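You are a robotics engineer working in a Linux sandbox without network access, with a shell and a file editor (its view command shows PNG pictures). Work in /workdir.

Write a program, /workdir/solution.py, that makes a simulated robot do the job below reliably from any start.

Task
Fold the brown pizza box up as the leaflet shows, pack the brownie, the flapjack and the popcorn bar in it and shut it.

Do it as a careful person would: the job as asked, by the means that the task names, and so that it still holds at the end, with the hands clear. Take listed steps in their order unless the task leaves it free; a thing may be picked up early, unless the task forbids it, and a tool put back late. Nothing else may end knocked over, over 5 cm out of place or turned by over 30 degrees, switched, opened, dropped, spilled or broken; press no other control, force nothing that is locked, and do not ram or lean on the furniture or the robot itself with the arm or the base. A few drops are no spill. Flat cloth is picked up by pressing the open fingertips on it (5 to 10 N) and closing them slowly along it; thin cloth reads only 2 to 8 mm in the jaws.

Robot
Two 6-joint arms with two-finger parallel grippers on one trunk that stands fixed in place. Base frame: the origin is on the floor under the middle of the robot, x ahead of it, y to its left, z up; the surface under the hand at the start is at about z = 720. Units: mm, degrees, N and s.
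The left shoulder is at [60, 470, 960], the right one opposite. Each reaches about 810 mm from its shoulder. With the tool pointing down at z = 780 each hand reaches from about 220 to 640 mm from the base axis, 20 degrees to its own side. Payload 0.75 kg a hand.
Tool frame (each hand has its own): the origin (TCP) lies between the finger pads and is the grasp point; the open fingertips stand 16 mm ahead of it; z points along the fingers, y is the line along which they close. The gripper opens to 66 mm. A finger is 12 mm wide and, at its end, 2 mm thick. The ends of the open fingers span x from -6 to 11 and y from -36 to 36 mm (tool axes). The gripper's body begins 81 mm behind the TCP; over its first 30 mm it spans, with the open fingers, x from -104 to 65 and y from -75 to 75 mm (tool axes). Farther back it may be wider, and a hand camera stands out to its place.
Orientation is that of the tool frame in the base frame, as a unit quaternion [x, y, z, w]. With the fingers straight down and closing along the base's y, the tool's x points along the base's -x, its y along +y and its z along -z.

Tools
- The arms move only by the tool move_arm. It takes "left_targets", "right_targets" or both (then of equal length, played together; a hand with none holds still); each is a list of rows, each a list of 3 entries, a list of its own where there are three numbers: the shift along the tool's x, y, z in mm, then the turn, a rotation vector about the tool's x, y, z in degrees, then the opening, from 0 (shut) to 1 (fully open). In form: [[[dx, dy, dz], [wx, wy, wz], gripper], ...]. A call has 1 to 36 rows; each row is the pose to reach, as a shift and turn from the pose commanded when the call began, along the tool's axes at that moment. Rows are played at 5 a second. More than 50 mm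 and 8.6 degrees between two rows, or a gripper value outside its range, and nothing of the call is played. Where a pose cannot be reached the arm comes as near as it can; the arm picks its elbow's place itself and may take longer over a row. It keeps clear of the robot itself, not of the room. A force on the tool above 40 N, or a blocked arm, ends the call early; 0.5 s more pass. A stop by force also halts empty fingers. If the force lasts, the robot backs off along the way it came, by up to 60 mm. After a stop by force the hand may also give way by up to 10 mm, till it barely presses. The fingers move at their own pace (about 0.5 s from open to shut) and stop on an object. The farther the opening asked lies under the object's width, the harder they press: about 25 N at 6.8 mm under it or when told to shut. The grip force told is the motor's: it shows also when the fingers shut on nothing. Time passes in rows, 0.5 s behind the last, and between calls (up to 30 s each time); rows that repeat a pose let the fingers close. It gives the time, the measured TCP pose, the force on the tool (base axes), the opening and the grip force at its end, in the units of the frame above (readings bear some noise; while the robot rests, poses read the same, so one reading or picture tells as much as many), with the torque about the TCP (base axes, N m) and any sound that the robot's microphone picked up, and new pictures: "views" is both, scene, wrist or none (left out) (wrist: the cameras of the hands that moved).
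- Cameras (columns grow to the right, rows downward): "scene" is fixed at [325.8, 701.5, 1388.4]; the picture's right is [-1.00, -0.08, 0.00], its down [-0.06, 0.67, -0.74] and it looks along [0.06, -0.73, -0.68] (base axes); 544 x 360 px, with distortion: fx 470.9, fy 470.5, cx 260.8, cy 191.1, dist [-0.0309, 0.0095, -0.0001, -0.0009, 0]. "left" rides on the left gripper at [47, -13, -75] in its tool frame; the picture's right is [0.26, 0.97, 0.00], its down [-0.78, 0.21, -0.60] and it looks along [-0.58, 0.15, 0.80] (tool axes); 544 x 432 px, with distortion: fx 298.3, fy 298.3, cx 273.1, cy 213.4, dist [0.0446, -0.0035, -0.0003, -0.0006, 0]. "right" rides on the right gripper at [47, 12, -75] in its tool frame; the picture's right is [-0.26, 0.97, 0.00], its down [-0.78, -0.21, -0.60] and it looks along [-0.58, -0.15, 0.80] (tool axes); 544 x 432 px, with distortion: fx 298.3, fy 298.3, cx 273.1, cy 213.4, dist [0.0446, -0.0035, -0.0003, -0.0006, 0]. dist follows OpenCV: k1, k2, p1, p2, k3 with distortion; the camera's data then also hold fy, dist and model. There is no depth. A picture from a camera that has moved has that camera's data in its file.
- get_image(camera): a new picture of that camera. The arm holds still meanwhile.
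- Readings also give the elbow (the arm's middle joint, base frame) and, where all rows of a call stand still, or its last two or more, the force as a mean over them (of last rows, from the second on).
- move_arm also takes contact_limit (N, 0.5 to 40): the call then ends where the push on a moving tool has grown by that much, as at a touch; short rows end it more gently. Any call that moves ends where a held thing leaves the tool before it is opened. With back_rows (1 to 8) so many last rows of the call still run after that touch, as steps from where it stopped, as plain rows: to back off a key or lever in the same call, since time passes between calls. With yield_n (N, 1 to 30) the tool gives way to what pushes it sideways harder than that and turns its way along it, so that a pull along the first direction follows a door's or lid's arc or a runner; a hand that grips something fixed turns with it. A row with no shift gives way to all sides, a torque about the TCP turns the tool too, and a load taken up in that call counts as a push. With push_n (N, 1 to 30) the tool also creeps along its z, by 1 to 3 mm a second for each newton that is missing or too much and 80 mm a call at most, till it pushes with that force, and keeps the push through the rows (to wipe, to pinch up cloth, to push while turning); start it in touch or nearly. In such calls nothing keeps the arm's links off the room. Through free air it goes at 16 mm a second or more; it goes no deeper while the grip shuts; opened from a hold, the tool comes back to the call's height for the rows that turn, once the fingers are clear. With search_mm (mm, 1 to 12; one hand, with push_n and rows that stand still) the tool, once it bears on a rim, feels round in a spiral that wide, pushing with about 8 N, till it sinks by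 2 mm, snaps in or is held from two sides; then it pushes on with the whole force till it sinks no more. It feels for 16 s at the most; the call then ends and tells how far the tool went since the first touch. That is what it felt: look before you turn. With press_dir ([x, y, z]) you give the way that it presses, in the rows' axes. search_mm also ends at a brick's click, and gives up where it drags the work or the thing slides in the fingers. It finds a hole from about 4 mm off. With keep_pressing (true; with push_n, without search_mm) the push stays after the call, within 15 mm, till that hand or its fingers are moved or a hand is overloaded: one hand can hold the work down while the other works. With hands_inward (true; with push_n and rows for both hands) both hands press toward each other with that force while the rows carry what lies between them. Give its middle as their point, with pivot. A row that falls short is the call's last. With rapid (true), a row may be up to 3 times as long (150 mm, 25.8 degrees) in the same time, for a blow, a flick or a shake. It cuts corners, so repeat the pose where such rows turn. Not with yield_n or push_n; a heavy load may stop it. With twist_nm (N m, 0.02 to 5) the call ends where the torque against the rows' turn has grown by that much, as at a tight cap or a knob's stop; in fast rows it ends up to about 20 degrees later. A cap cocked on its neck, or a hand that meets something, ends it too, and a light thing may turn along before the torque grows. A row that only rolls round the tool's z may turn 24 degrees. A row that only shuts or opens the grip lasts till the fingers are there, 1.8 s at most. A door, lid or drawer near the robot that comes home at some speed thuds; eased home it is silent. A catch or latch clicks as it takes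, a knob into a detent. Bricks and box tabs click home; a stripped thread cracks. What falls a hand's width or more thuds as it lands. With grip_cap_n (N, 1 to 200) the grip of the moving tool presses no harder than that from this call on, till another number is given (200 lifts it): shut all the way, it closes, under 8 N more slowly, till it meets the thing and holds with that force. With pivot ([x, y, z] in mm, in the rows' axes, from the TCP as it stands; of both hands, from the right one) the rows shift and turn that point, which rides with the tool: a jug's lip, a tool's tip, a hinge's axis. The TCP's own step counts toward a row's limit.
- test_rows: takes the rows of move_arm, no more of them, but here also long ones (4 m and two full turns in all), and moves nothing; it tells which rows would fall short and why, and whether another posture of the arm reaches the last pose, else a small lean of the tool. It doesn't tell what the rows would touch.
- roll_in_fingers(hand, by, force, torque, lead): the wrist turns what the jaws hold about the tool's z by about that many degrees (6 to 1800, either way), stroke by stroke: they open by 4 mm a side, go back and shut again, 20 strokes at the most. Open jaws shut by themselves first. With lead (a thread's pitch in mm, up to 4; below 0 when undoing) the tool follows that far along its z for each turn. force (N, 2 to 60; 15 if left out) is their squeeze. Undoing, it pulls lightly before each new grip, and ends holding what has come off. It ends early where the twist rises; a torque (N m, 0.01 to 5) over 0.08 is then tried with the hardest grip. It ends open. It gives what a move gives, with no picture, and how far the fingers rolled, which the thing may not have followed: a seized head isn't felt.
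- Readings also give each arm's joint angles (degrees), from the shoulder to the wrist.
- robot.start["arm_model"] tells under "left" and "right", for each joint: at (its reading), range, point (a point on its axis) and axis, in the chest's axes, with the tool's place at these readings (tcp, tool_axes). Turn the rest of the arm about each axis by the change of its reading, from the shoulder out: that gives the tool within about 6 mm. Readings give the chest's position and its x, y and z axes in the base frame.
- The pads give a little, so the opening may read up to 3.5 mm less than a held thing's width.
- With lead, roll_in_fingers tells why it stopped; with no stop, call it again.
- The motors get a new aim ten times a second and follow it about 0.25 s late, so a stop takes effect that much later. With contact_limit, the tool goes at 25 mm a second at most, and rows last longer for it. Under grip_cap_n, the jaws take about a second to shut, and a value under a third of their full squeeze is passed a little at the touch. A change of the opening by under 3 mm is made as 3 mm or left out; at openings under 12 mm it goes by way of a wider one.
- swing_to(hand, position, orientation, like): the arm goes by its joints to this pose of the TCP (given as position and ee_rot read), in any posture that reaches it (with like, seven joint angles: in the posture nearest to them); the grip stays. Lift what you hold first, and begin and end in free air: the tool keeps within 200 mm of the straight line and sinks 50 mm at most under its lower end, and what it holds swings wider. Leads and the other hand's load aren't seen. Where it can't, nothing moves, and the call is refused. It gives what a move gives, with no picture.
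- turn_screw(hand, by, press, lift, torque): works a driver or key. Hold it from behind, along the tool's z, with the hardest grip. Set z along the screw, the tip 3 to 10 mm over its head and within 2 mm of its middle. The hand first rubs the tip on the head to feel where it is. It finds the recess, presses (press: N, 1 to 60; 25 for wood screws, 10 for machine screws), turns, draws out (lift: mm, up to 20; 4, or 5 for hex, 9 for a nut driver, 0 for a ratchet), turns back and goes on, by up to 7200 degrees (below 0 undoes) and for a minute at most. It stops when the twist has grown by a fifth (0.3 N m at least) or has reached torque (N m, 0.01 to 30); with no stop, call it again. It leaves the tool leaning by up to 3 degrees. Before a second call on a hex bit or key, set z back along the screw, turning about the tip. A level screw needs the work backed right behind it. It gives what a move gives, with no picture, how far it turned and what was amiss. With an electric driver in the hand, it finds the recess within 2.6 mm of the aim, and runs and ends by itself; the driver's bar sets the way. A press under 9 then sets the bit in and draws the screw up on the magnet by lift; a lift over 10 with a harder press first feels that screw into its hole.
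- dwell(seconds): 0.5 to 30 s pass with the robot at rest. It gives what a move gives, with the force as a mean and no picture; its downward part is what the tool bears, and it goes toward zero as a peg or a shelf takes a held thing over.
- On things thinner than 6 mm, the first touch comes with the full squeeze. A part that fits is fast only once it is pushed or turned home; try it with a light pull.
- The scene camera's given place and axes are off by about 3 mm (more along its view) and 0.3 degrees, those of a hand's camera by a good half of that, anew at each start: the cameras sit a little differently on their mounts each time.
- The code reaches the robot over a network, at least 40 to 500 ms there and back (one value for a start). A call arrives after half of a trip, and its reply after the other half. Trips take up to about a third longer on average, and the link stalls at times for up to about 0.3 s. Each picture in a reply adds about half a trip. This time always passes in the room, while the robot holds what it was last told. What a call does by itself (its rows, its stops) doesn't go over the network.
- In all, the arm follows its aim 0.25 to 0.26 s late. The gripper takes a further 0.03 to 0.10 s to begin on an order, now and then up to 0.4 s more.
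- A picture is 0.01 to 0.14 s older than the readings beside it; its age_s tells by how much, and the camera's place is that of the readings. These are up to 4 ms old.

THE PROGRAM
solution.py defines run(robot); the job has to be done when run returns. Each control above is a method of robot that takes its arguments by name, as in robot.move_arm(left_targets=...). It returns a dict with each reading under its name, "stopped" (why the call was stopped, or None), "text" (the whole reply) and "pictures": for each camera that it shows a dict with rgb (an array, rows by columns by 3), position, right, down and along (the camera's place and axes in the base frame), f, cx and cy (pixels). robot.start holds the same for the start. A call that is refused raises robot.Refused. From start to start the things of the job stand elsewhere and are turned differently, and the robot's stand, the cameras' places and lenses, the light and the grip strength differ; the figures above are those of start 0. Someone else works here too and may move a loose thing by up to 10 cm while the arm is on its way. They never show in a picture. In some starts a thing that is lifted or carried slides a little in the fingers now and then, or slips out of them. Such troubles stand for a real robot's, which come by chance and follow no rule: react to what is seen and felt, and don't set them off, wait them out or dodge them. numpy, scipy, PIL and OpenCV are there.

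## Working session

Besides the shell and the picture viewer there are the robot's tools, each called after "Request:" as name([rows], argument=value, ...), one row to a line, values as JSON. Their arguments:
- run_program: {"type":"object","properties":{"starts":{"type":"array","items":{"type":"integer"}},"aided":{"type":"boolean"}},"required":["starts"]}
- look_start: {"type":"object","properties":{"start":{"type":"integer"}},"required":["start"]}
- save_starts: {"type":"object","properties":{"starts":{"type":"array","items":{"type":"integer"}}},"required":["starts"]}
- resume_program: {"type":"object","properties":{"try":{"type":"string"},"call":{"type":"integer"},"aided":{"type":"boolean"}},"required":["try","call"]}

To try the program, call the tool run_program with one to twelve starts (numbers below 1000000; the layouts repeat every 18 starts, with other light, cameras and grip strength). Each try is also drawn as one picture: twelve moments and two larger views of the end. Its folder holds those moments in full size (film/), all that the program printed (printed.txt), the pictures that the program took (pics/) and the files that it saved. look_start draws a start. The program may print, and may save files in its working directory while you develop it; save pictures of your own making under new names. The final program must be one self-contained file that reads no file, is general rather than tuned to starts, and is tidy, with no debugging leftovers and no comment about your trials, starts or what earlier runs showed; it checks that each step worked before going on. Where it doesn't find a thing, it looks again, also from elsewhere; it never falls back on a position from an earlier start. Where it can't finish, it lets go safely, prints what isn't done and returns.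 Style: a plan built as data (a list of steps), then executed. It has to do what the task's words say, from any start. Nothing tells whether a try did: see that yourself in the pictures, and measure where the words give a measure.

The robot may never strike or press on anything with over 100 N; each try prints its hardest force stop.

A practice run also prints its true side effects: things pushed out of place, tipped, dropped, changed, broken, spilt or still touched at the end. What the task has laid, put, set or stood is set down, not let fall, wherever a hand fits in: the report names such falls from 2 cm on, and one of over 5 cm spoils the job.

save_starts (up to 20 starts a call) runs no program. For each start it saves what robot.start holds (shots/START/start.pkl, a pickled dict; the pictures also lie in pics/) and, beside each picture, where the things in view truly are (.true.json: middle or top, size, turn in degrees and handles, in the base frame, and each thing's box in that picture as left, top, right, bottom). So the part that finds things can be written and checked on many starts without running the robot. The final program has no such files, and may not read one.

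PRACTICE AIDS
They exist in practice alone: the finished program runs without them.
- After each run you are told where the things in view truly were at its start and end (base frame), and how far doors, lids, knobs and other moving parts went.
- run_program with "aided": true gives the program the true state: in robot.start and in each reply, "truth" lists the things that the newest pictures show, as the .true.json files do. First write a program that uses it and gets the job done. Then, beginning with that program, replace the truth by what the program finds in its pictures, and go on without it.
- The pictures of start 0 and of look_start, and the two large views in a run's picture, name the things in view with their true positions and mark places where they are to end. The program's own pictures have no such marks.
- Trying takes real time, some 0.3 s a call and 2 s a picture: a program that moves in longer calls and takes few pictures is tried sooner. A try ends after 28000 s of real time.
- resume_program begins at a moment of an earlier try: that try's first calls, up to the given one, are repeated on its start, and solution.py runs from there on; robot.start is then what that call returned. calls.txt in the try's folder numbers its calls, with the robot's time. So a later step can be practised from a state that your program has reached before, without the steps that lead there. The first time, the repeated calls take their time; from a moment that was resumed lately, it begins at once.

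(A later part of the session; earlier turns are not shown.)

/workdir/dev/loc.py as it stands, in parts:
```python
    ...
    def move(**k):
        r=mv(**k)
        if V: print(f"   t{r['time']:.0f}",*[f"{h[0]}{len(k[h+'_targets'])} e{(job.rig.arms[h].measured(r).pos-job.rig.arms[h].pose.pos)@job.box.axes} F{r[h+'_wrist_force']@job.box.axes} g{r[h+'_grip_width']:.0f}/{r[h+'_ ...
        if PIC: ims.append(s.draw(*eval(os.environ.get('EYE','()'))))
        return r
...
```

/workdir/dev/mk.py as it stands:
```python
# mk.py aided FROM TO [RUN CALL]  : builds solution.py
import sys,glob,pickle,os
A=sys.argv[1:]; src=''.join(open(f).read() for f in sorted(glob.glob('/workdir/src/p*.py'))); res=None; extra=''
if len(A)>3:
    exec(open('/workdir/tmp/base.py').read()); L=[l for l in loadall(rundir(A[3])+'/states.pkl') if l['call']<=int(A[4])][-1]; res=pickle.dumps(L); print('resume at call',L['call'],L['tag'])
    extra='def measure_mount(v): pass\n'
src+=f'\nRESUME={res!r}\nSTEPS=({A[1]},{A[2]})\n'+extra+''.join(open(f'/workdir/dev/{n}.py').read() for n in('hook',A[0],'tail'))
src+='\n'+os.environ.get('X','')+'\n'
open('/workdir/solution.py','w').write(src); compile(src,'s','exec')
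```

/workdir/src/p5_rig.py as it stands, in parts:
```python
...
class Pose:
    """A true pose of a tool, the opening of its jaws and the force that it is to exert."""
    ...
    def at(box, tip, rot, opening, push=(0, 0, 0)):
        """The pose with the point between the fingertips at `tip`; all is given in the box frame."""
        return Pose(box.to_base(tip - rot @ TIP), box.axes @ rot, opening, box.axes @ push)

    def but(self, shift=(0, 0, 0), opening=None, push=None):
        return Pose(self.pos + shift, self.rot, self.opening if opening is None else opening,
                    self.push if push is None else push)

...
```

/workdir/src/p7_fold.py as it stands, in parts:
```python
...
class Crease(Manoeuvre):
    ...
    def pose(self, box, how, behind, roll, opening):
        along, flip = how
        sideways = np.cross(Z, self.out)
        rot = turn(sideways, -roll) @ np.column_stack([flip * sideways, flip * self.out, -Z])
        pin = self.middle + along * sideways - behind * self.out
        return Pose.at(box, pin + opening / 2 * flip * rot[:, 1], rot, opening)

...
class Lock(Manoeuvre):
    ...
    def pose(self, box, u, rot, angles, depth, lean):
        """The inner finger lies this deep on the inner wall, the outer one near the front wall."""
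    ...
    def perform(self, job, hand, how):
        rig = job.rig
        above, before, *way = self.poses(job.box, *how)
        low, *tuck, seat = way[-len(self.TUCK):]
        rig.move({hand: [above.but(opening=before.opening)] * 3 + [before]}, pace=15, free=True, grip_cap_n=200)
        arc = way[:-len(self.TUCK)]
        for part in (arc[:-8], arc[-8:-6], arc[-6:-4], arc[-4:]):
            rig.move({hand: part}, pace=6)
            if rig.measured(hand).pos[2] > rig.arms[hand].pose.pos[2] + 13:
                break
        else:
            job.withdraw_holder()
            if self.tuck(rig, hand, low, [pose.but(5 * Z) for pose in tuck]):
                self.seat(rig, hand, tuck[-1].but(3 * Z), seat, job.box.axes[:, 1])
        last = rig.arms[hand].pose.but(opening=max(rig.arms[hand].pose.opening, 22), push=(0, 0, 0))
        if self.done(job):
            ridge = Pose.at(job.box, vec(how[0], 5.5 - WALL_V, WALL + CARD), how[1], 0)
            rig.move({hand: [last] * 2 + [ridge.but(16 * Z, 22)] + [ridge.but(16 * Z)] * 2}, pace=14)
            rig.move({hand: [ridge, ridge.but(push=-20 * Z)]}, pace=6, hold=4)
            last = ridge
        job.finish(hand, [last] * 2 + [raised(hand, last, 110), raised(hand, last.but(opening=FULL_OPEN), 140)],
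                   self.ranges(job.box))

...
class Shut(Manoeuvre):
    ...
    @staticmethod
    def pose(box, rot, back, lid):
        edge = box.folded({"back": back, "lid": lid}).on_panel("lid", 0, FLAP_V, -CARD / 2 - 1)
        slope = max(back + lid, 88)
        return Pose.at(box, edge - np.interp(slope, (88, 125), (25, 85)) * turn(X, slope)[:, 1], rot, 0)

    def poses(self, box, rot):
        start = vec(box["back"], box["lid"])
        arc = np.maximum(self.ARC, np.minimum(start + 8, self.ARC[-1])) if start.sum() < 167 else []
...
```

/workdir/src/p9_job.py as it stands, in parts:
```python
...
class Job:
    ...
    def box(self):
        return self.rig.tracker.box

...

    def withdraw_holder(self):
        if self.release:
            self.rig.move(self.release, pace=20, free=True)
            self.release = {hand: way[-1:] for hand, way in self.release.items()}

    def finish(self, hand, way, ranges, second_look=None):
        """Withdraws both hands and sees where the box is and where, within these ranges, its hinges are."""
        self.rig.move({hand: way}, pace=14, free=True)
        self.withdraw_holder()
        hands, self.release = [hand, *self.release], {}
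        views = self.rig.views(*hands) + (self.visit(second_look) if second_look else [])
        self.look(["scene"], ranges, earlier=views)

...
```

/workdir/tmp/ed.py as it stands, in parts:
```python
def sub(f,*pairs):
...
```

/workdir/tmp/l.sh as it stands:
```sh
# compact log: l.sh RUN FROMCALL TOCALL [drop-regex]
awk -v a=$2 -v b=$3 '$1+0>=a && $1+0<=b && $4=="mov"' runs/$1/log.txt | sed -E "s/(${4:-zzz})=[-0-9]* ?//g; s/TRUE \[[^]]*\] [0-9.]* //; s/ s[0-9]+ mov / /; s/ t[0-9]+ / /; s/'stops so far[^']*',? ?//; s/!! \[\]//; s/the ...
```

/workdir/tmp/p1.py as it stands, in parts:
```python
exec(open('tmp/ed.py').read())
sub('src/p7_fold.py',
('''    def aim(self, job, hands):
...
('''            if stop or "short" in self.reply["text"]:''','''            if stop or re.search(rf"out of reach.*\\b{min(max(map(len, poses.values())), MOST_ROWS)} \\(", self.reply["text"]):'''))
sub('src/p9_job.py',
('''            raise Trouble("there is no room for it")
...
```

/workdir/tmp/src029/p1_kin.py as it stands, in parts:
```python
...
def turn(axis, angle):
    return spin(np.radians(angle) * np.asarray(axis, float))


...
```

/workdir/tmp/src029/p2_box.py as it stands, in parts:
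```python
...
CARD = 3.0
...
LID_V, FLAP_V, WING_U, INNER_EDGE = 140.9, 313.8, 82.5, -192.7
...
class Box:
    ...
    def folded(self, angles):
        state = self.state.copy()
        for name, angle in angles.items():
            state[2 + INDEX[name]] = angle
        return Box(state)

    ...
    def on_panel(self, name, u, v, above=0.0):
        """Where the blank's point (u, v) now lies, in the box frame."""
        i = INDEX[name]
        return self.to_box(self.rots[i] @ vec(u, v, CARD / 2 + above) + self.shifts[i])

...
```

```bash
cd /workdir; cat > /tmp/e.py <<'EOF'
exec(open('tmp/ed.py').read())
sub('src/p7_fold.py',("            job.withdraw_holder()\n","            rig.move({holder: release[:1] for holder, release in job.release.items()})\n"))
sub('src/p9_job.py',(("    def withdraw_holder(self):","    def finish("),""),
("""        self.withdraw_holder()
""","""        if self.release:
            self.rig.move(self.release, pace=20, free=True)
"""))
EOF
python3 /tmp/e.py; cat tmp/ed.py; grep -n -B3 -A12 "def finish" src/p9_job.py; export OMP_NUM_THREADS=1; time TRIES=3 python3 dev/loc.py "[4,8,10,12]" 6 7 2>&1 | cut -c1-400
```

```text
def sub(f,*pairs):
    s=open(f).read()
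    for a,b in pairs:
        if isinstance(a,tuple):
            assert s.count(a[0])==1,(f,a[0],s.count(a[0]))
            i=s.index(a[0]); j=s.index(a[1],i) if a[1] else len(s); s=s[:i]+b+s[j:]
        else:
            assert s.count(a)==1,(f,a,s.count(a)); s=s.replace(a,b)
    open(f,'w').write(s)
225-        if max(self.box.state[3:] - angles) > 5:
226-            manoeuvre.failed = failed
227-
228:    def finish(self, hand, way, ranges, second_look=None):
229-        """Withdraws both hands and sees where the box is and where, within these ranges, its hinges are."""
230-        self.rig.move({hand: way}, pace=14, free=True)
231-        if self.release:
232-            self.rig.move(self.release, pace=20, free=True)
233-        hands, self.release = [hand, *self.release], {}
234-        views = self.rig.views(*hands) + (self.visit(second_look) if second_look else [])
235-        self.look(["scene"], ranges, earlier=views)
236-
237-    def let_go(self):
238-        """Stops pressing, frees what the jaws hold and lifts both hands clear."""
239-        self.release = {}
240-        for hand, arm in sorted(self.rig.arms.items(), key=lambda item: item[1].pose.push.any()):
4: 568s (23) top=8 inner=18 FFE=93, -, front=90 top=89 inner=90 NFE=90 NBE=101 FS=90 FFE=90 FBE=104
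8: 753s (87) FS=92, top=6 inner=21 NS=88 NFE=95 FS=88 FFE=94, -, front=56 top=44 inner=72 NFE=88 NBE=91 FFE=88 FBE=96, inner=69 NS=82 NFE=97 FS=82 FFE=98 FBE=99, FAILED 6
10: 570s (42) NS=88, -, top=4 inner=4, top=7 inner=17, front=90 top=89 inner=90 NS=90 NFE=90 NBE=104 FS=90 FFE=90 FBE=101
12: 547s (25) NS=89 FS=88, -, top=5 inner=14, front=90 top=89 inner=90 NS=90 NFE=90 NBE=104 FS=90 FFE=90 FBE=104
real	1m30.306s
user	2m54.745s
sys	0m0.207s
```

```bash
cd /workdir; export OMP_NUM_THREADS=1; time TRIES=2 python3 dev/loc.py "[8]" 6 7 -v 2>&1 | cut -c1-150 | tail -32 | head -16; grep -h -B1 -A1 "Lock" runs/028*/out.txt | head -60
```

```text
   t521 l14 e[-0.  0. -0.] F[ 7. -6.  6.] g66/0 [ 332. -113.  165.]   
   t523 r6 e[ 0. -1.  1.] F[4. 6. 8.] g0/17 [ 332. -113.  165.]   
   t525 r7 e[-1. -1.  3.] F[ 6. 11. 34.] g0/17 [ 333. -112.  165.]   
   t527 l8 e[-0.  0.  0.] F[ 7. -6.  7.] g0/17 [ 333. -112.  165.]   
   t534 l30 e[-0. -1. -1.] F[ 6. -9.  9.] g43/0 [ 333. -112.  165.] front=80 top=51 inner=44  
   t536 l4 e[-0.  1.  1.] F[ 5. -8. 10.] g42/1 [ 333. -112.  165.] front=91 top=57 inner=47  
   t537 l4 e[-0.  2.  2.] F[ 5. -8. 11.] g38/1 [ 333. -113.  165.] front=91 top=65 inner=53  
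   t540 l8 e[-0.  2.  2.] F[ 5. -6.  8.] g29/2 [ 333. -113.  165.] front=91 top=70 inner=71  
   t541 r4 e[-1. -1.  3.] F[ 5. 12. 18.] g0/17 [ 333. -113.  165.] front=91 top=71 inner=71  
   t543 l5 e[-1. -1. -2.] F[ 3. -4.  8.] g30/2 [ 333. -112.  165.] front=91 top=80 inner=76 NS=89 NFE=92 FS=89 FFE=92  
   t546 l11 e[-1. -1. -2.] F[ 3. -4.  6.] g30/2 [ 333. -112.  165.] front=91 top=80 inner=76 NS=89 NFE=92 FS=89 FFE=92  
   t552 l10 e[3. 6. 6.] F[-1.  3. -1.] g10/25 [ 326. -117.  165.] front=90 top=72 inner=107 NS=89 NFE=90 NBE=92 FS=89 FFE=90 FBE=105  
   t565 l13 e[2. 7. 8.] F[ 5. -0. 25.] g11/25 [ 326. -119.  164.] front=91 top=70 inner=110 NS=90 NFE=90 NBE=91 FS=89 FFE=90 FBE=106  
   t568 l8 e[ 5.  4. -1.] F[-4.  6. -7.] g14/2 [ 327. -112.  164.] front=89 top=67 inner=106 NS=90 NFE=90 NBE=91 FS=89 FFE=90 FBE=104  
   t588 l16 e[ -4. -15.  -5.] F[ 4. -4. 26.] g13/25 [ 341. -101.  166.] front=91 top=70 inner=110 NS=90 NFE=90 NBE=90 FS=90 FFE=90 FBE=95  
   t590 l10 e[ -4. -10.  -4.] F[-5.  3. -8.] g15/3 [ 340. -101.  166.] front=89 top=66 inner=107 NS=90 NFE=90 NBE=90 FS=90 FFE=90 FBE=95  
299 Crease top=14
311 Lock front=90 top=89 inner=89/92 NFE=89
STEP 7 t1016
--
213 Crease top=13
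225 Lock front=90 top=89/83 inner=89/96 FFE=83/90
STEP 7 t666
--
298 Carry [339. -94. 206.] 
298 Lock 
305 Lock front=89 top=90/84 inner=89/96 NFE=83/90 FFE=98/90
STEP 7 t900
--
295 Carry [ 288. -133.  176.] 
295 Lock 
302 Lock front=89 top=90/85 inner=88/94 NFE=90
STEP 7 t898
--
213 Crease top=13/3 inner=0/11
225 Lock front=90 top=89/85 inner=89/94
STEP 7 t722
--
344 Carry [307. -90. 194.] 
344 Lock 
351 Lock front=90 top=89/83 inner=89/96 NFE=83/90 FFE=83/90 FBE=92
STEP 7 t1023
--
188 Crease 
199 Lock front=90 top=89/83 inner=89/96 FFE=83/90
STEP 7 t652
--
208 Crease top=11
219 Lock front=90 top=89/83 inner=89/96 FFE=84/90
STEP 7 t688
--
250 Carry [372. -47. 181.] 
250 Lock 
258 Crease top=2/10
270 Crease top=11/15
281 Lock front=86/89 top=88 inner=89 NS=86/89 NFE=88 NBE=94/73 FS=92/89 FFE=85/90 FBE=95/72
STEP 7 t862
--
167 Crease top=14/10
179 Lock front=89 top=89/84 inner=89/95 FS=90
STEP 7 t568
--
LOST@40/36
223 Lock front=89 top=89 inner=89 NBE=74 FS=90 FFE=86/90 FBE=86/74
STEP 7 t675
--
269 Crease 
276 Lock 
276 Lock 
276 Carry [ 338. -113.  212.] 
276 Lock 
283 Lock front=90 top=90/83 inner=89/96 NFE=95/90 FFE=83/90
STEP 7 t916
real	1m15.998s
user	1m15.871s
sys	0m0.106s
```

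```bash
cd /workdir; for d in $(ls -dv runs/028* | head -12); do n=$(grep "Lock front" $d/out.txt | head -1 | cut -d' ' -f1); echo "== $d"; bash tmp/l.sh ${d#runs/} $((n+8)) $((n+24)) "NS|FS|NFE|FFE|NBE|FBE" | cut -c1-130 | grep -v "g66" | tail -n +2 | head -9; done
```

```text
== runs/028_start18
320 l4: e[1.7 -0.8 -0.1] F[4 -6 6] g51.7/0.6 
321 l6: e[1.6 0.6 1.3] F[5 -9 8] g44.7/3.2 
322 l8: e[1.5 -0.2 0.8] F[5 -10 6] g31.2/2.4 
323 l5: e[2.1 -1.1 -1.7] F[1 -3 1] g28.8/1.3 !! ['stopped in row 5 (left hand): the held thing left the tool; the commanded pose i
324 l11: e[2 -0.3 0 ] F[1 -3 0] g29.5/2.6 
325 l10: e[1.9 3.4 6.9] F[-4 8 -5] g11.4/25.9 
326 l12: e[-2.4 -6 6.8] F[6 -11 12] g9.2/25.8 
327 l8: e[1.2 4.3 6.9] F[-7 11 -5] g14.3/0.0 
328 l16: e[-1 -5.2 5.5] F[6 -9 19] g9.5/26.0 !! ['heard: click, click']
== runs/028_start21
234 l4: e[-0.2 0.2 -0.6] F[3 -8 7] g52.6/0.8 
235 l6: e[-0.7 1.2 3.8] F[3 -12 11] g46.5/1.1 
236 l8: e[1.1 1 1.3] F[-0 -0 0] g35.1/2.6 !! ['stopped in row 6 (left hand): the held thing left the tool; the commanded pose is n
237 l2: e[0 1.6 4.8] F[1 -1 -0] g33.0/3.7 !! ['stopped in row 2 (left hand): the held thing left the tool; the commanded pose is n
238 l5: e[-0.9 2.6 8.3] F[4 -13 7] g29.9/2.6 
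239 l12: e[-0.3 2.8 2.5] F[0 -5 6] g29.6/3.0 
240 l10: e[1.2 7.2 8.9] F[-6 12 -4] g9.2/26.1 
241 l12: e[1.1 -0 9.2] F[6 -13 18] g9.2/26.1 !! ['heard: click, click']
242 l11: e[4.1 5.3 5.4] F[-5 12 -4] g0.0/26.1 
== runs/028_start22
314 l33: e[-3.2 -2.5 -4.7] F[0 -10 5] g51.0/1.2 
315 l4: e[-3.5 0.4 -1.5] F[1 -11 8] g54.3/1.1 
316 l6: e[-3.2 0.9 0.6] F[-0 -13 11] g45.9/3.6 
317 l8: e[-2.6 1.2 -1.3] F[-2 9 2] g32.8/3.0 !! ['stopped in row 8 (left hand): the held thing left the tool; the commanded pose i
318 l5: e[-2.2 1.1 2.4] F[1 -3 0] g29.1/3.3 !! ['stopped in row 5 (left hand): the held thing left the tool; the commanded pose is
319 l12: e[-1.9 0.9 2.4] F[1 -15 4] g28.8/3.2 
320 l10: e[2.5 5.1 8.2] F[-2 13 -4] g18.8/16.8 
321 l6: e[0.9 2.2 5.1] F[2 -16 4] g28.3/1.7 
322 l12: e[1.2 2.3 2 ] F[1 -11 5] g27.7/1.4 
== runs/028_start23
311 l33: e[1.4 -1.2 -2.2] F[4 -8 4] g53.6/0.0 
312 l4: e[1.2 -0.3 -1.6] F[4 -8 5] g53.8/1.1 
313 l6: e[1.1 0 1.4] F[6 -13 9] g46.5/5.2 
314 l8: e[1.2 0.4 0 ] F[1 -3 0] g33.0/3.3 !! ['stopped in row 8 (left hand): the held thing left the tool; the commanded pose is n
315 l5: e[-3 -0.3 4 ] F[8 -20 2] g29.4/4.3 
316 l11: e[-2.7 2 5.2] F[8 -16 1] g29.1/3.8 !! ['stopped in row 4 (left hand): the held thing left the tool; the commanded pose is
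317 l7: e[-3.1 2.2 2.2] F[-4 10 3] g29.1/2.8 
318 l10: e[0.3 7.3 8.9] F[-7 15 -4] g8.8/30.5 
319 l12: e[-4.2 0.3 8.9] F[7 -15 15] g9.4/31.4 !! ['heard: click, click']
== runs/028_start25
234 l34: e[-0.3 0.1 -0.5] F[6 -5 5] g51.3/0.4 
235 l4: e[-0.3 2 1.7] F[4 -4 6] g51.7/1.7 
236 l6: e[0.5 1.1 -0.5] F[5 -7 6] g43.2/1.9 
237 l8: e[0.3 0.7 -0.1] F[5 -6 3] g33.3/0.9 
238 l5: e[0.4 -0.7 -1.6] F[2 -1 2] g29.2/2.0 !! ['stopped in row 5 (left hand): the held thing left the tool; the commanded pose i
239 l11: e[-0.2 0 0.7] F[-6 7 -6] g29.6/3.2 
240 l10: e[-0.3 3.1 6 ] F[-8 9 -6] g8.8/23.9 
241 l12: e[-5.6 -6.6 6.5] F[7 -9 14] g9.5/25.2 !! ['heard: click, click']
242 l11: e[-0.9 2.3 6.1] F[-8 10 -3] g0.0/26.0 
== runs/028_start26
360 l33: e[-0.6 -2.5 -3.5] F[2 -9 5] g51.0/0.0 
361 l4: e[-0.6 0.3 0.4] F[3 -9 7] g52.3/2.9 
362 l6: e[-1 0.8 4.5] F[4 -16 13] g45.2/2.3 
363 l8: e[-0.6 1.3 1.8] F[-1 3 1] g35.9/1.8 !! ['stopped in row 6 (left hand): the held thing left the tool; the commanded pose is
364 l2: e[-1.1 1 5.7] F[5 -16 1] g31.2/3.6 
365 l5: e[-1.6 3.3 8.2] F[2 -2 0] g29.1/3.4 !! ['stopped in row 5 (left hand): the held thing left the tool; the commanded pose is
366 l13: e[-1.8 3.1 4.3] F[0 -2 7] g29.0/2.3 
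367 l10: e[1.4 4.8 9.9] F[-2 13 -4] g17.9/16.1 
368 l6: e[-1.4 2.5 5.9] F[4 -15 4] g29.8/1.5 
== runs/028_start28
208 l4: e[1.2 1 -1.9] F[6 -7 6] g53.5/1.3 
209 l6: e[2.1 1.3 -2.2] F[5 -8 5] g45.1/0.3 
210 l8: e[1.9 0.6 -0.4] F[2 -2 2] g32.5/3.0 !! ['stopped in row 8 (left hand): the held thing left the tool; the commanded pose is
211 l5: e[-1.7 2.1 4 ] F[5 -7 1] g29.4/1.9 !! ['stopped in row 5 (left hand): the held thing left the tool; the commanded pose is 
212 l12: e[-1.6 2.2 3.8] F[6 -10 5] g29.4/1.5 
213 l10: e[0.2 7.1 9.5] F[-7 13 -3] g9.1/32.6 
214 l12: e[-1 0.5 9.4] F[6 -10 14] g9.1/32.1 !! ['heard: click, click']
215 l11: e[0.1 3.8 5.7] F[-9 12 -4] g0.0/24.5 
216 l13: e[2.8 -0 -2.9] F[1 -1 14] g0.0/24.4 
== runs/028_start29
228 l4: e[-0.2 -0.2 -0.9] F[3 -5 5] g55.1/0.1 
229 l6: e[-0.6 -0.2 1.8] F[2 -9 8] g46.3/2.3 
230 l8: e[0.8 0.5 0.2] F[-1 1 -0] g33.3/2.4 !! ['stopped in row 8 (left hand): the held thing left the tool; the commanded pose is
231 l5: e[0.5 0.5 2.9] F[5 -11 3] g30.7/3.3 
232 l11: e[0.5 0.9 2.7] F[5 -10 7] g30.7/3.4 
233 l10: e[0.4 8.2 8.6] F[-6 9 -2] g18.7/16.6 
234 l6: e[2.1 2.4 4.2] F[3 -6 4] g29.9/1.7 
235 l11: e[2.4 1.8 1.3] F[3 -6 5] g29.6/1.2 
236 l10: e[3.6 8.9 7.1] F[-5 10 -5] g9.9/16.5 
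== runs/028_start30
290 l34: e[1.9 -0.2 -0 ] F[6 -8 5] g53.0/0.5 
291 l4: e[1.6 -0.6 -0.3] F[5 -8 6] g52.8/0.3 
292 l6: e[2.4 0.9 1.9] F[4 -8 5] g47.0/0.7 
293 l8: e[2.4 1.7 3 ] F[6 -11 7] g34.1/2.1 
294 l5: e[2.2 -0.3 -0.5] F[7 -11 6] g27.6/1.7 
295 l11: e[2.2 -0.3 -0.7] F[5 -10 6] g27.6/1.5 
296 l10: e[2.2 0.5 5.2] F[-6 7 3] g8.9/28.4 
297 l12: e[1.6 -0.7 5.4] F[6 -9 20] g9.1/29.4 !! ['heard: click, click']
298 l11: e[4.6 0.1 -3.6] F[-7 12 -4] g0.0/23.8 
== runs/028_start33
188 l33: e[1.9 -1.9 -2.8] F[3 -7 4] g50.2/0.0 
189 l4: e[1.8 -0.3 -1.1] F[2 -9 7] g53.2/0.2 
190 l6: e[1.2 0.2 1.5] F[3 -12 11] g44.0/2.2 
191 l8: e[1.3 0.4 0.7] F[1 -4 0] g33.2/2.6 !! ['stopped in row 8 (left hand): the held thing left the tool; the commanded pose is 
192 l5: e[-0.4 1.4 4 ] F[-4 9 2] g28.9/2.9 !! ['stopped in row 4 (left hand): the held thing left the tool; the commanded pose is 
193 l1: e[-0.7 1.6 4.7] F[3 -10 1] g28.9/3.2 
194 l11: e[-1.3 2.9 4 ] F[1 -6 5] g28.9/2.7 
195 l10: e[1.5 5.5 10 ] F[-3 12 -4] g9.2/25.0 
196 l12: e[1.1 -1.2 10.5] F[3 -11 16] g9.2/25.5 !! ['heard: click, click']
== runs/028_start34
232 l4: e[1.4 0.7 -1.1] F[2 -7 5] g51.4/0.3 
233 l6: e[1.2 0.9 4.3] F[3 -15 13] g44.4/3.2 
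234 l8: e[0.9 1.3 0.5] F[3 -12 6] g31.8/1.6 
235 l5: e[1.9 -0.1 -2.6] F[2 -11 5] g28.9/1.2 
236 l11: e[1.8 0.1 -2.5] F[3 -11 5] g28.9/1.2 
237 l10: e[1.4 1.8 2.3] F[-3 10 0] g8.9/29.9 
238 l12: e[1.4 -0.9 2.5] F[1 -8 18] g9.2/29.9 !! ['heard: click, click']
239 l11: e[3.1 -1.5 -6.3] F[-4 14 -3] g0.0/22.8 
240 l13: e[2.4 -0 -0.8] F[2 -5 24] g0.0/22.7 
== runs/028_start35
292 l34: e[0 -1.4 -2.2] F[0 -10 6] g50.5/1.4 
293 l4: e[-0.3 -0.1 -0.8] F[-1 -9 6] g53.6/0.4 
294 l6: e[0.1 0.6 2.7] F[-1 2 2] g43.7/3.6 !! ['stopped in row 6 (left hand): the held thing left the tool; the commanded pose is 
295 l8: e[-0.8 5 9.6] F[0 10 0] g32.3/3.2 !! ['stopped in row 8 (left hand): the held thing left the tool; the commanded pose is n
296 l5: e[-0.5 4.9 12.7] F[0 8 0] g28.4/3.6 !! ['stopped in row 4 (left hand): the held thing left the tool; the commanded pose is
297 l1: e[-0.4 5 12.6] F[-1 -7 8] g28.4/3.2 
298 l12: e[-0.2 4.2 4.4] F[-1 -2 7] g27.9/0.9 
299 l10: e[0.2 7.1 10.1] F[0 16 -3] g9.0/32.8 
300 l12: e[0.5 0.4 10.6] F[-2 -15 16] g9.2/33.0 !! ['heard: click, click']
```

```bash
cd /workdir; cat > /tmp/e.py <<'EOF'
exec(open('tmp/ed.py').read())
sub('src/p7_fold.py',("[pose.but(5 * Z) for pose in tuck]","[pose.but(2.5 * Z) for pose in tuck]"),("tuck[-1].but(3 * Z)","tuck[-1].but(2 * Z)"))
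EOF
python3 /tmp/e.py; export OMP_NUM_THREADS=1; time TRIES=3 python3 dev/loc.py "[4,8,10,12]" 6 7 2>&1 | cut -c1-400; cat tmp/loc2.py; bash tmp/l.sh 032_start33 0 999 "NS|FS|NFE|FFE" | tail -40
```

```text
4: 752s (86) top=8 inner=18 FFE=93, -, front=55 top=45 inner=69 NS=85 NFE=89 NBE=96 FFE=88 FBE=102, top=42 inner=73 NFE=93 FFE=96, FAILED 6
8: 576s (25) FS=92, top=6 inner=21 NS=88 NFE=95 FS=88 FFE=94, -, front=90 top=89 inner=90 NS=90 NFE=90 NBE=97 FS=90 FFE=90 FBE=104
10: 570s (34) NS=88, -, top=4 inner=4, top=7 inner=17, front=90 top=89 inner=90 NS=90 NFE=90 NBE=104 FS=90 FFE=90 FBE=101
12: 547s (23) NS=89 FS=88, -, top=5 inner=14, front=90 top=89 inner=90 NS=90 NFE=90 NBE=104 FS=90 FFE=90 FBE=104
# local run: loc.py STARTS [from [to]] [-v] [-p]   (states are cached per step in /tmp/st)
import sys; ARG=sys.argv[1:]
exec(open('/workdir/dev/sim.py').read())
V='-v' in ARG; PIC='-p' in ARG; ARG=[a for a in ARG if a[0]!='-']; os.makedirs('/tmp/st',exist_ok=True); np.set_printoptions(precision=0)
ABB=lambda n:''.join(w[0] for w in n.split()).upper() if ' ' in n else n
def ANG(b,ref=None): return ' '.join(f"{ABB(p.name)}={b[p.name]:.0f}" for p in PANELS[1:] if abs(b[p.name]-(ref[p.name] if ref else 0))>1.5)
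exec(open('/workdir/dev/oracle.py').read())
def one(st):
    PLAN=build_plan(); s=Sim(st,False); out=[]; ims=[]; a,b=int(ARG[1]) if len(ARG)>1 else 0,int(ARG[2]) if len(ARG)>2 else len(PLAN); s.last_y=box_points(s.box())[:,1].min()-10
    if a: s.load(pickle.load(open(f'/tmp/st/{st}_{a}','rb')))
    job=Job(s); job.sim=s; oracle_survey(job); mv=s.move_arm; ref=[s.box()]
    def move(**k):
        r=mv(**k)
        if V: print(f"   t{r['time']:.0f}",*[f"{h[0]}{len(k[h+'_targets'])} e{(job.rig.arms[h].measured(r).pos-job.rig.arms[h].pose.pos)@job.box.axes} F{r[h+'_wrist_force']@job.box.axes} g{r[h+'_grip_width']:.0f}/{r[h+'_gripper_force']:.0f}" for h in HANDS if h+'_targets' in k],s.box().state[:3],ANG(s.box(),ref[0]),r['stopped'] or '',r['text'][5:],*([{h:job.rig.arms[h].pose.pos for h in HANDS if h+'_targets' in k}.popitem()[1],{k:round(f) for k,f in s.hits.items() if f>25}] if 'POS' in os.environ else []))
        if PIC: ims.append(s.draw(*eval(os.environ.get('EYE','()'))))
        return r
    def each(i,T):
        if (ANG(s.box(),ref[0]) or "ALL" in os.environ) and i%int(os.environ['EACH'])==0:
            print(f'      [{len(ims)}]',i,ANG(s.box(),ref[0]),*[f"F{s.force(h)@job.box.axes} g{s.d.qpos[8*HANDS.index(h)+6]*2000:.0f}" for h in T],s.box().state[:3])
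            if PIC: ims.append(s.draw(*eval(os.environ.get('EYE','()'))))
    if 'EACH' in os.environ: s.each=each
    if 'TRIES' in os.environ:
        for _,m in PLAN: m[-1].tries=int(os.environ['TRIES'])
    s.move_arm=move; att=job.attempt
    def attempt(m):
        ref[0]=s.box(); s.hits={}; s.peak[:]=0; n=len(out)
        try: return att(m)
        except Trouble as e: out.append(f'!{e}'); raise (KeyError() if 'no room' in str(e) or sum(o[0]=='!' for o in out[-3:])==3 else e)
        finally:
            bad=[f'{k[0]}/{k[1]}:{f:.0f}' for k,f in s.hits.items() if f>.3 and not(('finger' in k[0] and k[1][:4] not in('left','righ')) or k[0]=='table' and 'finger' in k[1])]; s.hits={}
            if len(out)==n: out.append((f'drag{s.box().state[:3]}' if isinstance(m,Drag) else ANG(s.box(),ref[0]) or (f'P{s.box().to_box(s.bars()[BARN.index(m.name)][0])}' if isinstance(m,Pack) else '-'))+(' HIT'+str(bad) if bad else ''))
            if V: print(out[-1])
    job.attempt=attempt; t0=time.time(); ok=True
    for i in range(a,b):
        try: job.carry_out(PLAN[i][1])
        except (Trouble,KeyError) as e: ok=False
        if not ok: out.append(f'FAILED {i}'); break
        pass
    if PIC: mont(eval('ims['+os.environ.get('SEL','-12:')+']'),'/workdir/tmp/a.png',4,1,list(map(str,range(20))))
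    return f"{st}: {s.v['t']:.0f}s ({time.time()-t0:.0f}) "+', '.join(out)
if 1:
    import multiprocessing as mp; sts=eval(ARG[0]); sts=[sts] if isinstance(sts,int) else list(sts); one.__module__='__main__'
    for r in (mp.Pool(2).imap(one,sts) if len(sts)>1 else map(one,sts)): print(r,flush=True)
123 r3: e[2.4 -0.2 -1.2] F[6 7 13] g0.0/25.7 lid=92 top=84 front=90 inner=95 flap=90 back=91 NW=93 FW=93 NBE=91 
124 r3: e[2.4 -0.4 -1.3] F[6 7 13] g0.0/26.1 lid=92 top=84 front=90 inner=95 flap=90 back=91 NW=93 FW=93 NBE=91 
125 r3: e[2.1 -1.1 -1.1] F[4 5 6] g0.0/26.0 lid=92 top=84 front=90 inner=95 flap=90 back=91 NW=93 FW=93 NBE=91 
126 r3: e[2.1 -2.1 -1.9] F[-3 -2 -5] g0.0/25.8 lid=90 top=84 flap=89 front=90 inner=95 NW=93 back=87 FW=93 NBE=91 
127 r3: e[3.1 -1.8 -2.9] F[-3 -1 -5] g0.0/25.6 lid=87 top=84 flap=90 front=90 inner=95 NW=93 FW=93 back=87 NBE=91 
128 r3: e[3.1 -1.8 -2.6] F[-2 -3 -4] g0.0/25.8 lid=87 top=84 flap=90 front=90 inner=95 NW=93 FW=93 back=87 NBE=91 
129 r10: e[2.7 0.2 -4.8] F[0 -1 -5] g65.9/0.1 
130 l4: e[-0.9 -0.3 0.3] F[0 -0 -5] g65.9/0.0 
136 l3: e[-1.5 -0.9 0.8] F[4 -6 2] g65.9/0.1 
137 r5: e[-0.3 0.3 -0.7] F[-0 -1 2] g65.9/0.1 
140 l8: e[2.9 1.6 0.4] F[5 -4 4] g65.9/0.1 
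141 l3: e[-1.6 -0.5 -0.2] F[4 -6 4] g65.9/0.1 front=90 top=84 inner=95 flap=90 lid=87 NW=93 FW=93 back=87 
142 r7: e[-0.6 1.6 0 ] F[-2 -1 2] g0.0/24.6 
143 r3: e[2.7 -1.6 -1.6] F[-2 -1 -5] g0.0/24.1 
144 r2: e[2.2 -3.5 -0.3] F[-7 -5 -5] g0.0/24.4 
145 l4: e[1.1 0.3 -1.5] F[-4 5 -6] g65.9/0.1 
146 l3: e[-3.5 -0.6 0.9] F[3 -6 3] g65.9/0.1 lid=87 top=84 flap=90 front=90 inner=95 NW=93 FW=93 back=87 
147 l3: e[-3.6 -0.4 0.5] F[4 -6 3] g65.9/0.1 top=84 lid=87 flap=90 front=90 inner=95 NW=93 FW=93 back=87 
148 l1: e[-3.7 -1.4 0.3] F[4 -7 4] g65.9/0.3 top=84 flap=90 lid=87 front=90 inner=95 NW=93 FW=93 back=87 
149 r2: e[1.6 -0.5 -0.2] F[7 3 2] g0.0/24.1 
150 r2: e[-0.4 -1.4 1.1] F[7 4 3] g0.0/24.2 
151 r2: e[-1.4 -0.8 0.6] F[7 5 3] g0.0/23.5 
152 l3: e[-0.6 -0.3 -1 ] F[-4 6 -5] g65.9/0.1 lid=87 top=84 flap=91 front=90 inner=95 FW=93 NW=93 back=87 
153 r3: e[-3.1 -0.2 1 ] F[-1 -0 4] g0.0/24.2 lid=88 top=84 flap=90 front=90 inner=95 FW=93 back=87 NW=93 
154 r3: e[-1.3 1.3 -3 ] F[2 1 6] g0.0/24.8 lid=94 top=84 front=90 inner=95 flap=88 back=88 FW=93 NW=93 
155 r3: e[-1.4 -0.2 -1.2] F[0 1 9] g0.0/24.4 lid=92 top=84 front=90 inner=95 flap=90 back=90 FW=93 NW=93 
156 r3: e[-1.3 -0.2 -1.3] F[0 1 8] g0.0/24.6 lid=92 top=84 front=90 inner=95 flap=90 back=90 FW=93 NW=93 
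157 r8: e[-2.2 3.4 -1.2] F[6 7 3] g0.0/24.8 lid=92 top=84 inner=95 flap=89 front=90 NW=93 FW=93 back=90 
158 r12: e[-2.8 1.9 -1.8] F[-3 -2 13] g0.0/24.3 lid=92 top=84 inner=95 flap=88 front=90 NW=93 FW=93 back=90 
159 r12: e[-2.6 1.9 -1.9] F[-3 -1 12] g0.0/25.1 lid=92 top=84 inner=95 flap=88 front=90 NW=93 FW=93 back=90 
160 r3: e[-2.6 1.6 -1.6] F[0 1 4] g0.0/24.1 lid=92 top=84 inner=95 flap=89 front=90 NW=93 FW=93 back=90 
161 r3: e[-3.9 0.3 1.8] F[-5 -4 -5] g0.0/24.4 lid=90 top=84 flap=89 inner=95 front=90 FW=93 NW=93 back=87 
162 r3: e[-3.3 0.8 1.2] F[-4 -4 -6] g0.0/24.2 lid=90 top=84 flap=89 inner=95 front=90 FW=93 NW=93 back=87 
163 r3: e[-2.9 1 -0.1] F[-4 -3 -6] g0.0/24.0 top=84 lid=90 flap=89 inner=95 front=90 NW=93 FW=93 back=87 
164 r1: e[-1.9 1.6 -1.6] F[-0 0 -5] g0.0/24.9 top=84 lid=90 flap=89 inner=95 front=90 NW=93 FW=93 back=87 
165 r12: e[-4.6 4.1 -0.9] F[-0 -0 -5] g65.9/0.0 
166 l4: e[-2.1 -0.1 -0.1] F[0 1 -5] g65.9/0.0 
170 l1: e[-3.9 0.5 3 ] F[-5 5 -4] g65.9/0.0 r1: e[-5.4 2.6 4.1] F[-1 -2 -3] T-0.10 g65.9/0.1 
171 r34: e[-3.8 3.1 -7.9] F[-7 1 2] g65.9/0.0 
172 l32: e[-4.2 -2.6 -0.6] F[4 -8 -2] g65.9/0.1 
real	1m27.087s
user	2m46.604s
sys	0m0.178s
```

```bash
cd /workdir; cat > /tmp/e.py <<'EOF'
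exec(open('tmp/ed.py').read())
sub('src/p7_fold.py',("""    def pose(box, rot, back, lid):
        edge = box.folded({"back": back, "lid": lid}).on_panel("lid", 0, FLAP_V, -CARD / 2 - 1)
        slope = max(back + lid, 88)
        return Pose.at(box, edge - np.interp(slope, (88, 125), (25, 85)) * turn(X, slope)[:, 1], rot, 0)
""",'''    def pose(box, rot, back, lid):
        """A lid that is bent already is pushed near its crease, so that the back wall rises first."""
        edge = box.folded({"back": back, "lid": lid}).on_panel("lid", 0, FLAP_V, -CARD / 2 - 1)
        slope = max(back + lid, 88)
        depth = np.interp(slope, (88, 125), (25, 85)) + np.interp(back, (72, 88), (65, 0)) * (lid > 35 and slope < 167)
        return Pose.at(box, edge - depth * turn(X, slope)[:, 1], rot, 0)
'''))
EOF
python3 /tmp/e.py; export OMP_NUM_THREADS=1; time TRIES=3 python3 tmp/loc2.py 8 14 15 -v 2>&1 | cut -c1-170 | tail -48 | head -44
```

```text
   t1159 r12 e[ 5. -6. -1.] F[ 0.  0. -3.] g66/0 [397. -41. 185.] back=57 lid=60 flap=99 FBE=93  
   t1161 l5 e[-1.  0.  1.] F[ 1. -1. -4.] g66/0 [397. -41. 185.] back=57 lid=60 flap=99 FBE=94  
back=57 lid=60 flap=99 FBE=94
   t1162 l3 e[-0. -0. -1.] F[ 5. -9.  5.] g66/0 [397. -41. 185.]   
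   t1165 r10 e[ 2. -1. -2.] F[-1. -1.  4.] g66/0 [397. -41. 185.]   
   t1167 l8 e[0. 0. 0.] F[ 5. -8.  7.] g66/0 [397. -41. 185.]   
   t1168 l2 e[-0. -0. -1.] F[ 5. -9.  8.] g66/0 [397. -41. 185.]   
   t1171 r7 e[ 1.  0. -1.] F[-1. -1.  3.] g0/17 [397. -42. 185.]   
   t1174 r12 e[-4.  2.  1.] F[4. 6. 5.] g0/17 [400. -38. 185.] back=79 NBE=99 NW=101 FBE=104 FW=102  
   t1176 r8 e[ 0. -1.  0.] F[4. 6. 5.] g0/17 [400. -38. 185.] back=86 lid=72 NBE=98 NW=101 FBE=98 FW=101  
   t1178 r2 e[ 0. -1.  1.] F[5. 6. 6.] g0/17 [400. -38. 185.] back=87 lid=76 NBE=98 NW=101 FBE=98 FW=101  
   t1179 l4 e[ 1. -0.  0.] F[-5.  9. -7.] g66/0 [400. -38. 185.] back=87 lid=76 flap=97 NBE=97 NW=101 FBE=98 FW=101  
   t1181 l6 e[-1. -1. -1.] F[  5. -10.   6.] g66/0 [400. -38. 185.] back=87 lid=76 flap=107 NBE=97 NW=101 FBE=98 FW=101  
   t1182 r2 e[ 0. -2.  2.] F[5. 7. 8.] g0/17 [400. -38. 185.] back=88 lid=77 flap=109 NBE=97 NW=101 FBE=98 FW=101  
   t1184 r2 e[ 0. -2.  2.] F[6. 7. 9.] g0/17 [400. -38. 185.] back=88 lid=79 flap=112 NBE=96 NW=101 FBE=97 FW=101  
   t1185 r2 e[ 0. -2.  2.] F[ 6.  7. 11.] g0/17 [400. -38. 185.] back=89 lid=81 flap=115 NBE=96 NW=101 FBE=97 FW=101  
   t1186 l3 e[0. 0. 0.] F[-5.  8. -7.] g66/0 [400. -39. 185.] back=89 lid=83 NBE=95 NW=100 FBE=96 FW=100  
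   t1194 r36 e[ 2.  2. -4.] F[ 5.  6. 19.] g0/17 [400. -39. 185.] back=91 lid=93 NBE=95 NW=100 FBE=96 FW=100  
   t1199 r21 e[ 2.  2. -4.] F[ 5.  6. 19.] g0/17 [400. -39. 185.] back=91 lid=93 NBE=95 NW=100 FBE=96 FW=100  
   t1202 r8 e[ 0.  2. -3.] F[ 0.  1. -3.] g0/17 [400. -39. 185.] back=89 lid=84 NBE=95 NW=100 FBE=96 FW=99  
   t1208 r28 e[ 2.  3. -4.] F[ 4.  5. 19.] g0/17 [400. -39. 185.] back=91 lid=93 NBE=95 NW=99 FBE=96 FW=99  
   t1210 r8 e[ 0.  2. -3.] F[ 0.  1. -3.] g0/17 [400. -39. 185.] back=89 lid=84 NBE=95 NW=99 FBE=96 FW=99  
   t1214 r12 e[-1.  2. -4.] F[ 0.  0. -3.] g66/0 [400. -39. 185.] NW=99 FW=99  
   t1215 l5 e[-1.  0.  1.] F[ 1. -1. -4.] g66/0 [400. -39. 185.] NW=99 FW=99  
NW=99 FW=99
   t1217 l3 e[-0. -0. -1.] F[ 5. -9.  5.] g66/0 [400. -39. 185.]   
   t1220 r10 e[ 2.  1. -3.] F[-1. -1.  4.] g66/0 [400. -39. 185.]   
   t1222 l8 e[-0. -0.  0.] F[ 5. -7.  7.] g66/0 [400. -39. 185.]   
   t1223 l2 e[ 0. -0. -0.] F[ 5. -8.  7.] g66/0 [400. -39. 185.]   
   t1225 r7 e[-0.  1. -1.] F[-1. -1.  4.] g0/17 [400. -39. 185.]   
   t1228 r11 e[-3.  1.  1.] F[4. 6. 5.] g0/17 [404. -35. 185.] back=78 NS=92 NBE=99 NW=104 FS=92 FBE=106 FW=104  
   t1231 r8 e[ 1. -1.  0.] F[4. 6. 5.] g0/17 [404. -35. 185.] back=86 lid=72 NS=92 NBE=98 NW=103 FS=92 FBE=99 FW=102  
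   t1232 r2 e[ 1. -2.  1.] F[5. 6. 6.] g0/17 [404. -35. 185.] back=87 lid=76 NS=92 NBE=96 NW=102 FBE=98 FW=100  
   t1234 l4 e[ 1. -0.  0.] F[-5.  8. -7.] g66/0 [404. -35. 185.] back=87 lid=76 flap=97 NBE=96 NW=102 FBE=98  
   t1236 l6 e[-1. -1. -1.] F[  5. -10.   7.] g66/0 [404. -35. 185.] back=87 lid=76 flap=108 NBE=96 NW=102 FBE=98  
   t1237 r2 e[ 1. -2.  2.] F[6. 7. 8.] g0/17 [404. -35. 185.] back=88 lid=78 flap=109 NBE=96 NW=102 FBE=98  
   t1238 r2 e[ 1. -2.  2.] F[6. 6. 9.] g0/17 [404. -35. 185.] back=88 lid=79 flap=112 NBE=95 NW=102 FBE=97  
   t1239 r2 e[ 1. -2.  2.] F[ 6.  7. 11.] g0/17 [404. -35. 185.] back=88 lid=81 flap=116 NBE=95 NW=102 FBE=96  
   t1241 l3 e[0. 0. 0.] F[-5.  8. -7.] g66/0 [404. -35. 185.] back=89 lid=83 NBE=94 NW=101  
   t1249 r36 e[ 2.  2. -4.] F[ 5.  6. 19.] g0/17 [404. -35. 185.] back=91 lid=93 NBE=94 NW=101  
   t1254 r21 e[ 2.  2. -4.] F[ 5.  6. 19.] g0/17 [404. -35. 185.] back=91 lid=93 flap=100 NBE=94  
   t1256 r8 e[ 0.  2. -3.] F[ 0.  0. -3.] g0/17 [404. -35. 185.] back=89 lid=84 NBE=94  
   t1262 r28 e[ 1.  3. -4.] F[ 4.  5. 19.] g0/17 [404. -35. 185.] back=91 lid=93 NBE=94  
   t1265 r8 e[-1.  3. -3.] F[ 0.  0. -3.] g0/17 [404. -36. 185.] back=89 lid=84 NBE=94  
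real	0m49.613s
user	0m49.481s
sys	0m0.113s
```

```bash
cd /workdir; rm -rf tmp/src033; cp -r src tmp/src033; X="LIMIT=100*60" python3 dev/mk.py aided 0 15; export OMP_NUM_THREADS=1; cat tmp/dry2.py | head -30; (timeout 500 python3 tmp/dry2.py 2 2>&1 | tail -30)
```

```text
# runs solution.py against the local sim with fixed logged pictures: catches plain coding errors only
import sys,os; ARG=[]
exec(open('/workdir/dev/sim.py').read()); st=int(sys.argv[1]); s=Sim(st); s.last_y=-999; P=pickle.load(open(f'/workdir/shots/{st}/start.pkl','rb'))['pictures']
s.start['pictures']=P; s.get_image=lambda camera:dict(pictures={camera:dict(P[camera])},text='')
G={}; os.makedirs('/tmp/dry',exist_ok=True); os.system('rm -f /tmp/dry/*'); os.chdir('/tmp/dry'); exec(compile(open('/workdir/solution.py').read(),'/workdir/solution.py','exec'),G)
T=G['Tracker']; loc=T.locate; cnt=[0]
def locate(tr,*a):
    cnt[0]+=1
    if cnt[0]<12 or a[1] and cnt[0]%3==0: loc(tr,*a)
    tr.forget(); tr.state[:17]=s.box().state; return cnt[0]!=9
T.locate=locate; B=G['Bar']; bl=B.locate
def blocate(b,*a):
    bl(b,*a); p,y=min(s.bars(),key=lambda x:np.linalg.norm(x[0][:2]-b.place[:2])); b.put(vec(*p[:2],b.place[2]+(y-b.place[2]+90)%180-90)); return True
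B.locate=blocate
for n,p in(('TRAY',s.tray),('LEAFLET',s.leaf)): G[n].find=lambda *a,f=G[n].find,p=p:f(*a) and [(p,1)]
G['run'](s); os.system("cat out.txt | cut -c1-60 | tr '\\n' '|'; grep -A12 EXC log.txt")
LOST@0/10|LOST@1/0.1|LOST@2/0.1|LOST@3/0.1|LOST@4/0.1|LOST@5/0.1|LOST@6/0.1|STEP 0 t40|LOST@7/3|LOST@8/36|LOST@9/125|21 Crease FS=19|LOST@10/3|LOST@11/36|38 Side FS=90|STEP 1 t131|58 Carry [373. -11. 165.] |58 Crease |65 Crease |LOST@12/36|77 Crease |88 Carry [386.  49. 165.] |88 Crease |95 Crease NS=12|108 Crease NS=20|119 Carry [377. -29. 170.] |119 Side |127 Side NS=89|STEP 2 t358|LOST@14/36|148 Ear FBE=102|STEP 3 t389|161 Ear |161 Ear NBE=105|STEP 4 t421|174 Ear FFE=99|STEP 5 t454|187 Carry [386.  47. 165.] |187 Ear |196 Ear NFE=96|STEP 6 t505|209 Crease inner=7|LOST@15/36|221 Crease |232 Lock front=90 top=89 inner=90|STEP 7 t645|257 Crease FW=26|LOST@16/36|269 Crease FW=65|280 Crease FW=103|STEP 8 t722|290 Carry [376. -50. 182.] |290 Crease |LOST@17/36|298 Crease NW=19|309 Crease |320 Carry [375. -51. 183.] |320 Crease |LOST@18/36|327 Crease |338 Crease NW=37|349 Carry [375. -50. 183.] |349 Crease |LOST@19/36|356 Crease NW=77|367 Crease NW=107|STEP 9 t920|378 Crease flap=26|LOST@20/36|389 Crease flap=69|400 Crease flap=97|STEP 10 t991|410 Prise back=14|LOST@21/36|425 Lid back=29 lid=9|STEP 11 t1066|bar 443 30 False [450.4 343.9  69. ] [0. 0. 0.] 0.33|bar 457 30 False [378.6 -93.4   7.7] [0. 0. 0.] 0.01|441 Pack  [ 1. 52.]|STEP 12 t1112|bar 460 30 False [385. 369.  69.] [0. 0. 0.] 0.30|457 Pack  [1. 5.]|STEP 13 t1162|bar 477 30 False [319.6 394.1  69. ] [0. 0. 0.] 0.31|474 Pack  [  1. -41.]|STEP 14 t1210|490 Shut back=90 lid=91|END t1284 cpu268|
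```

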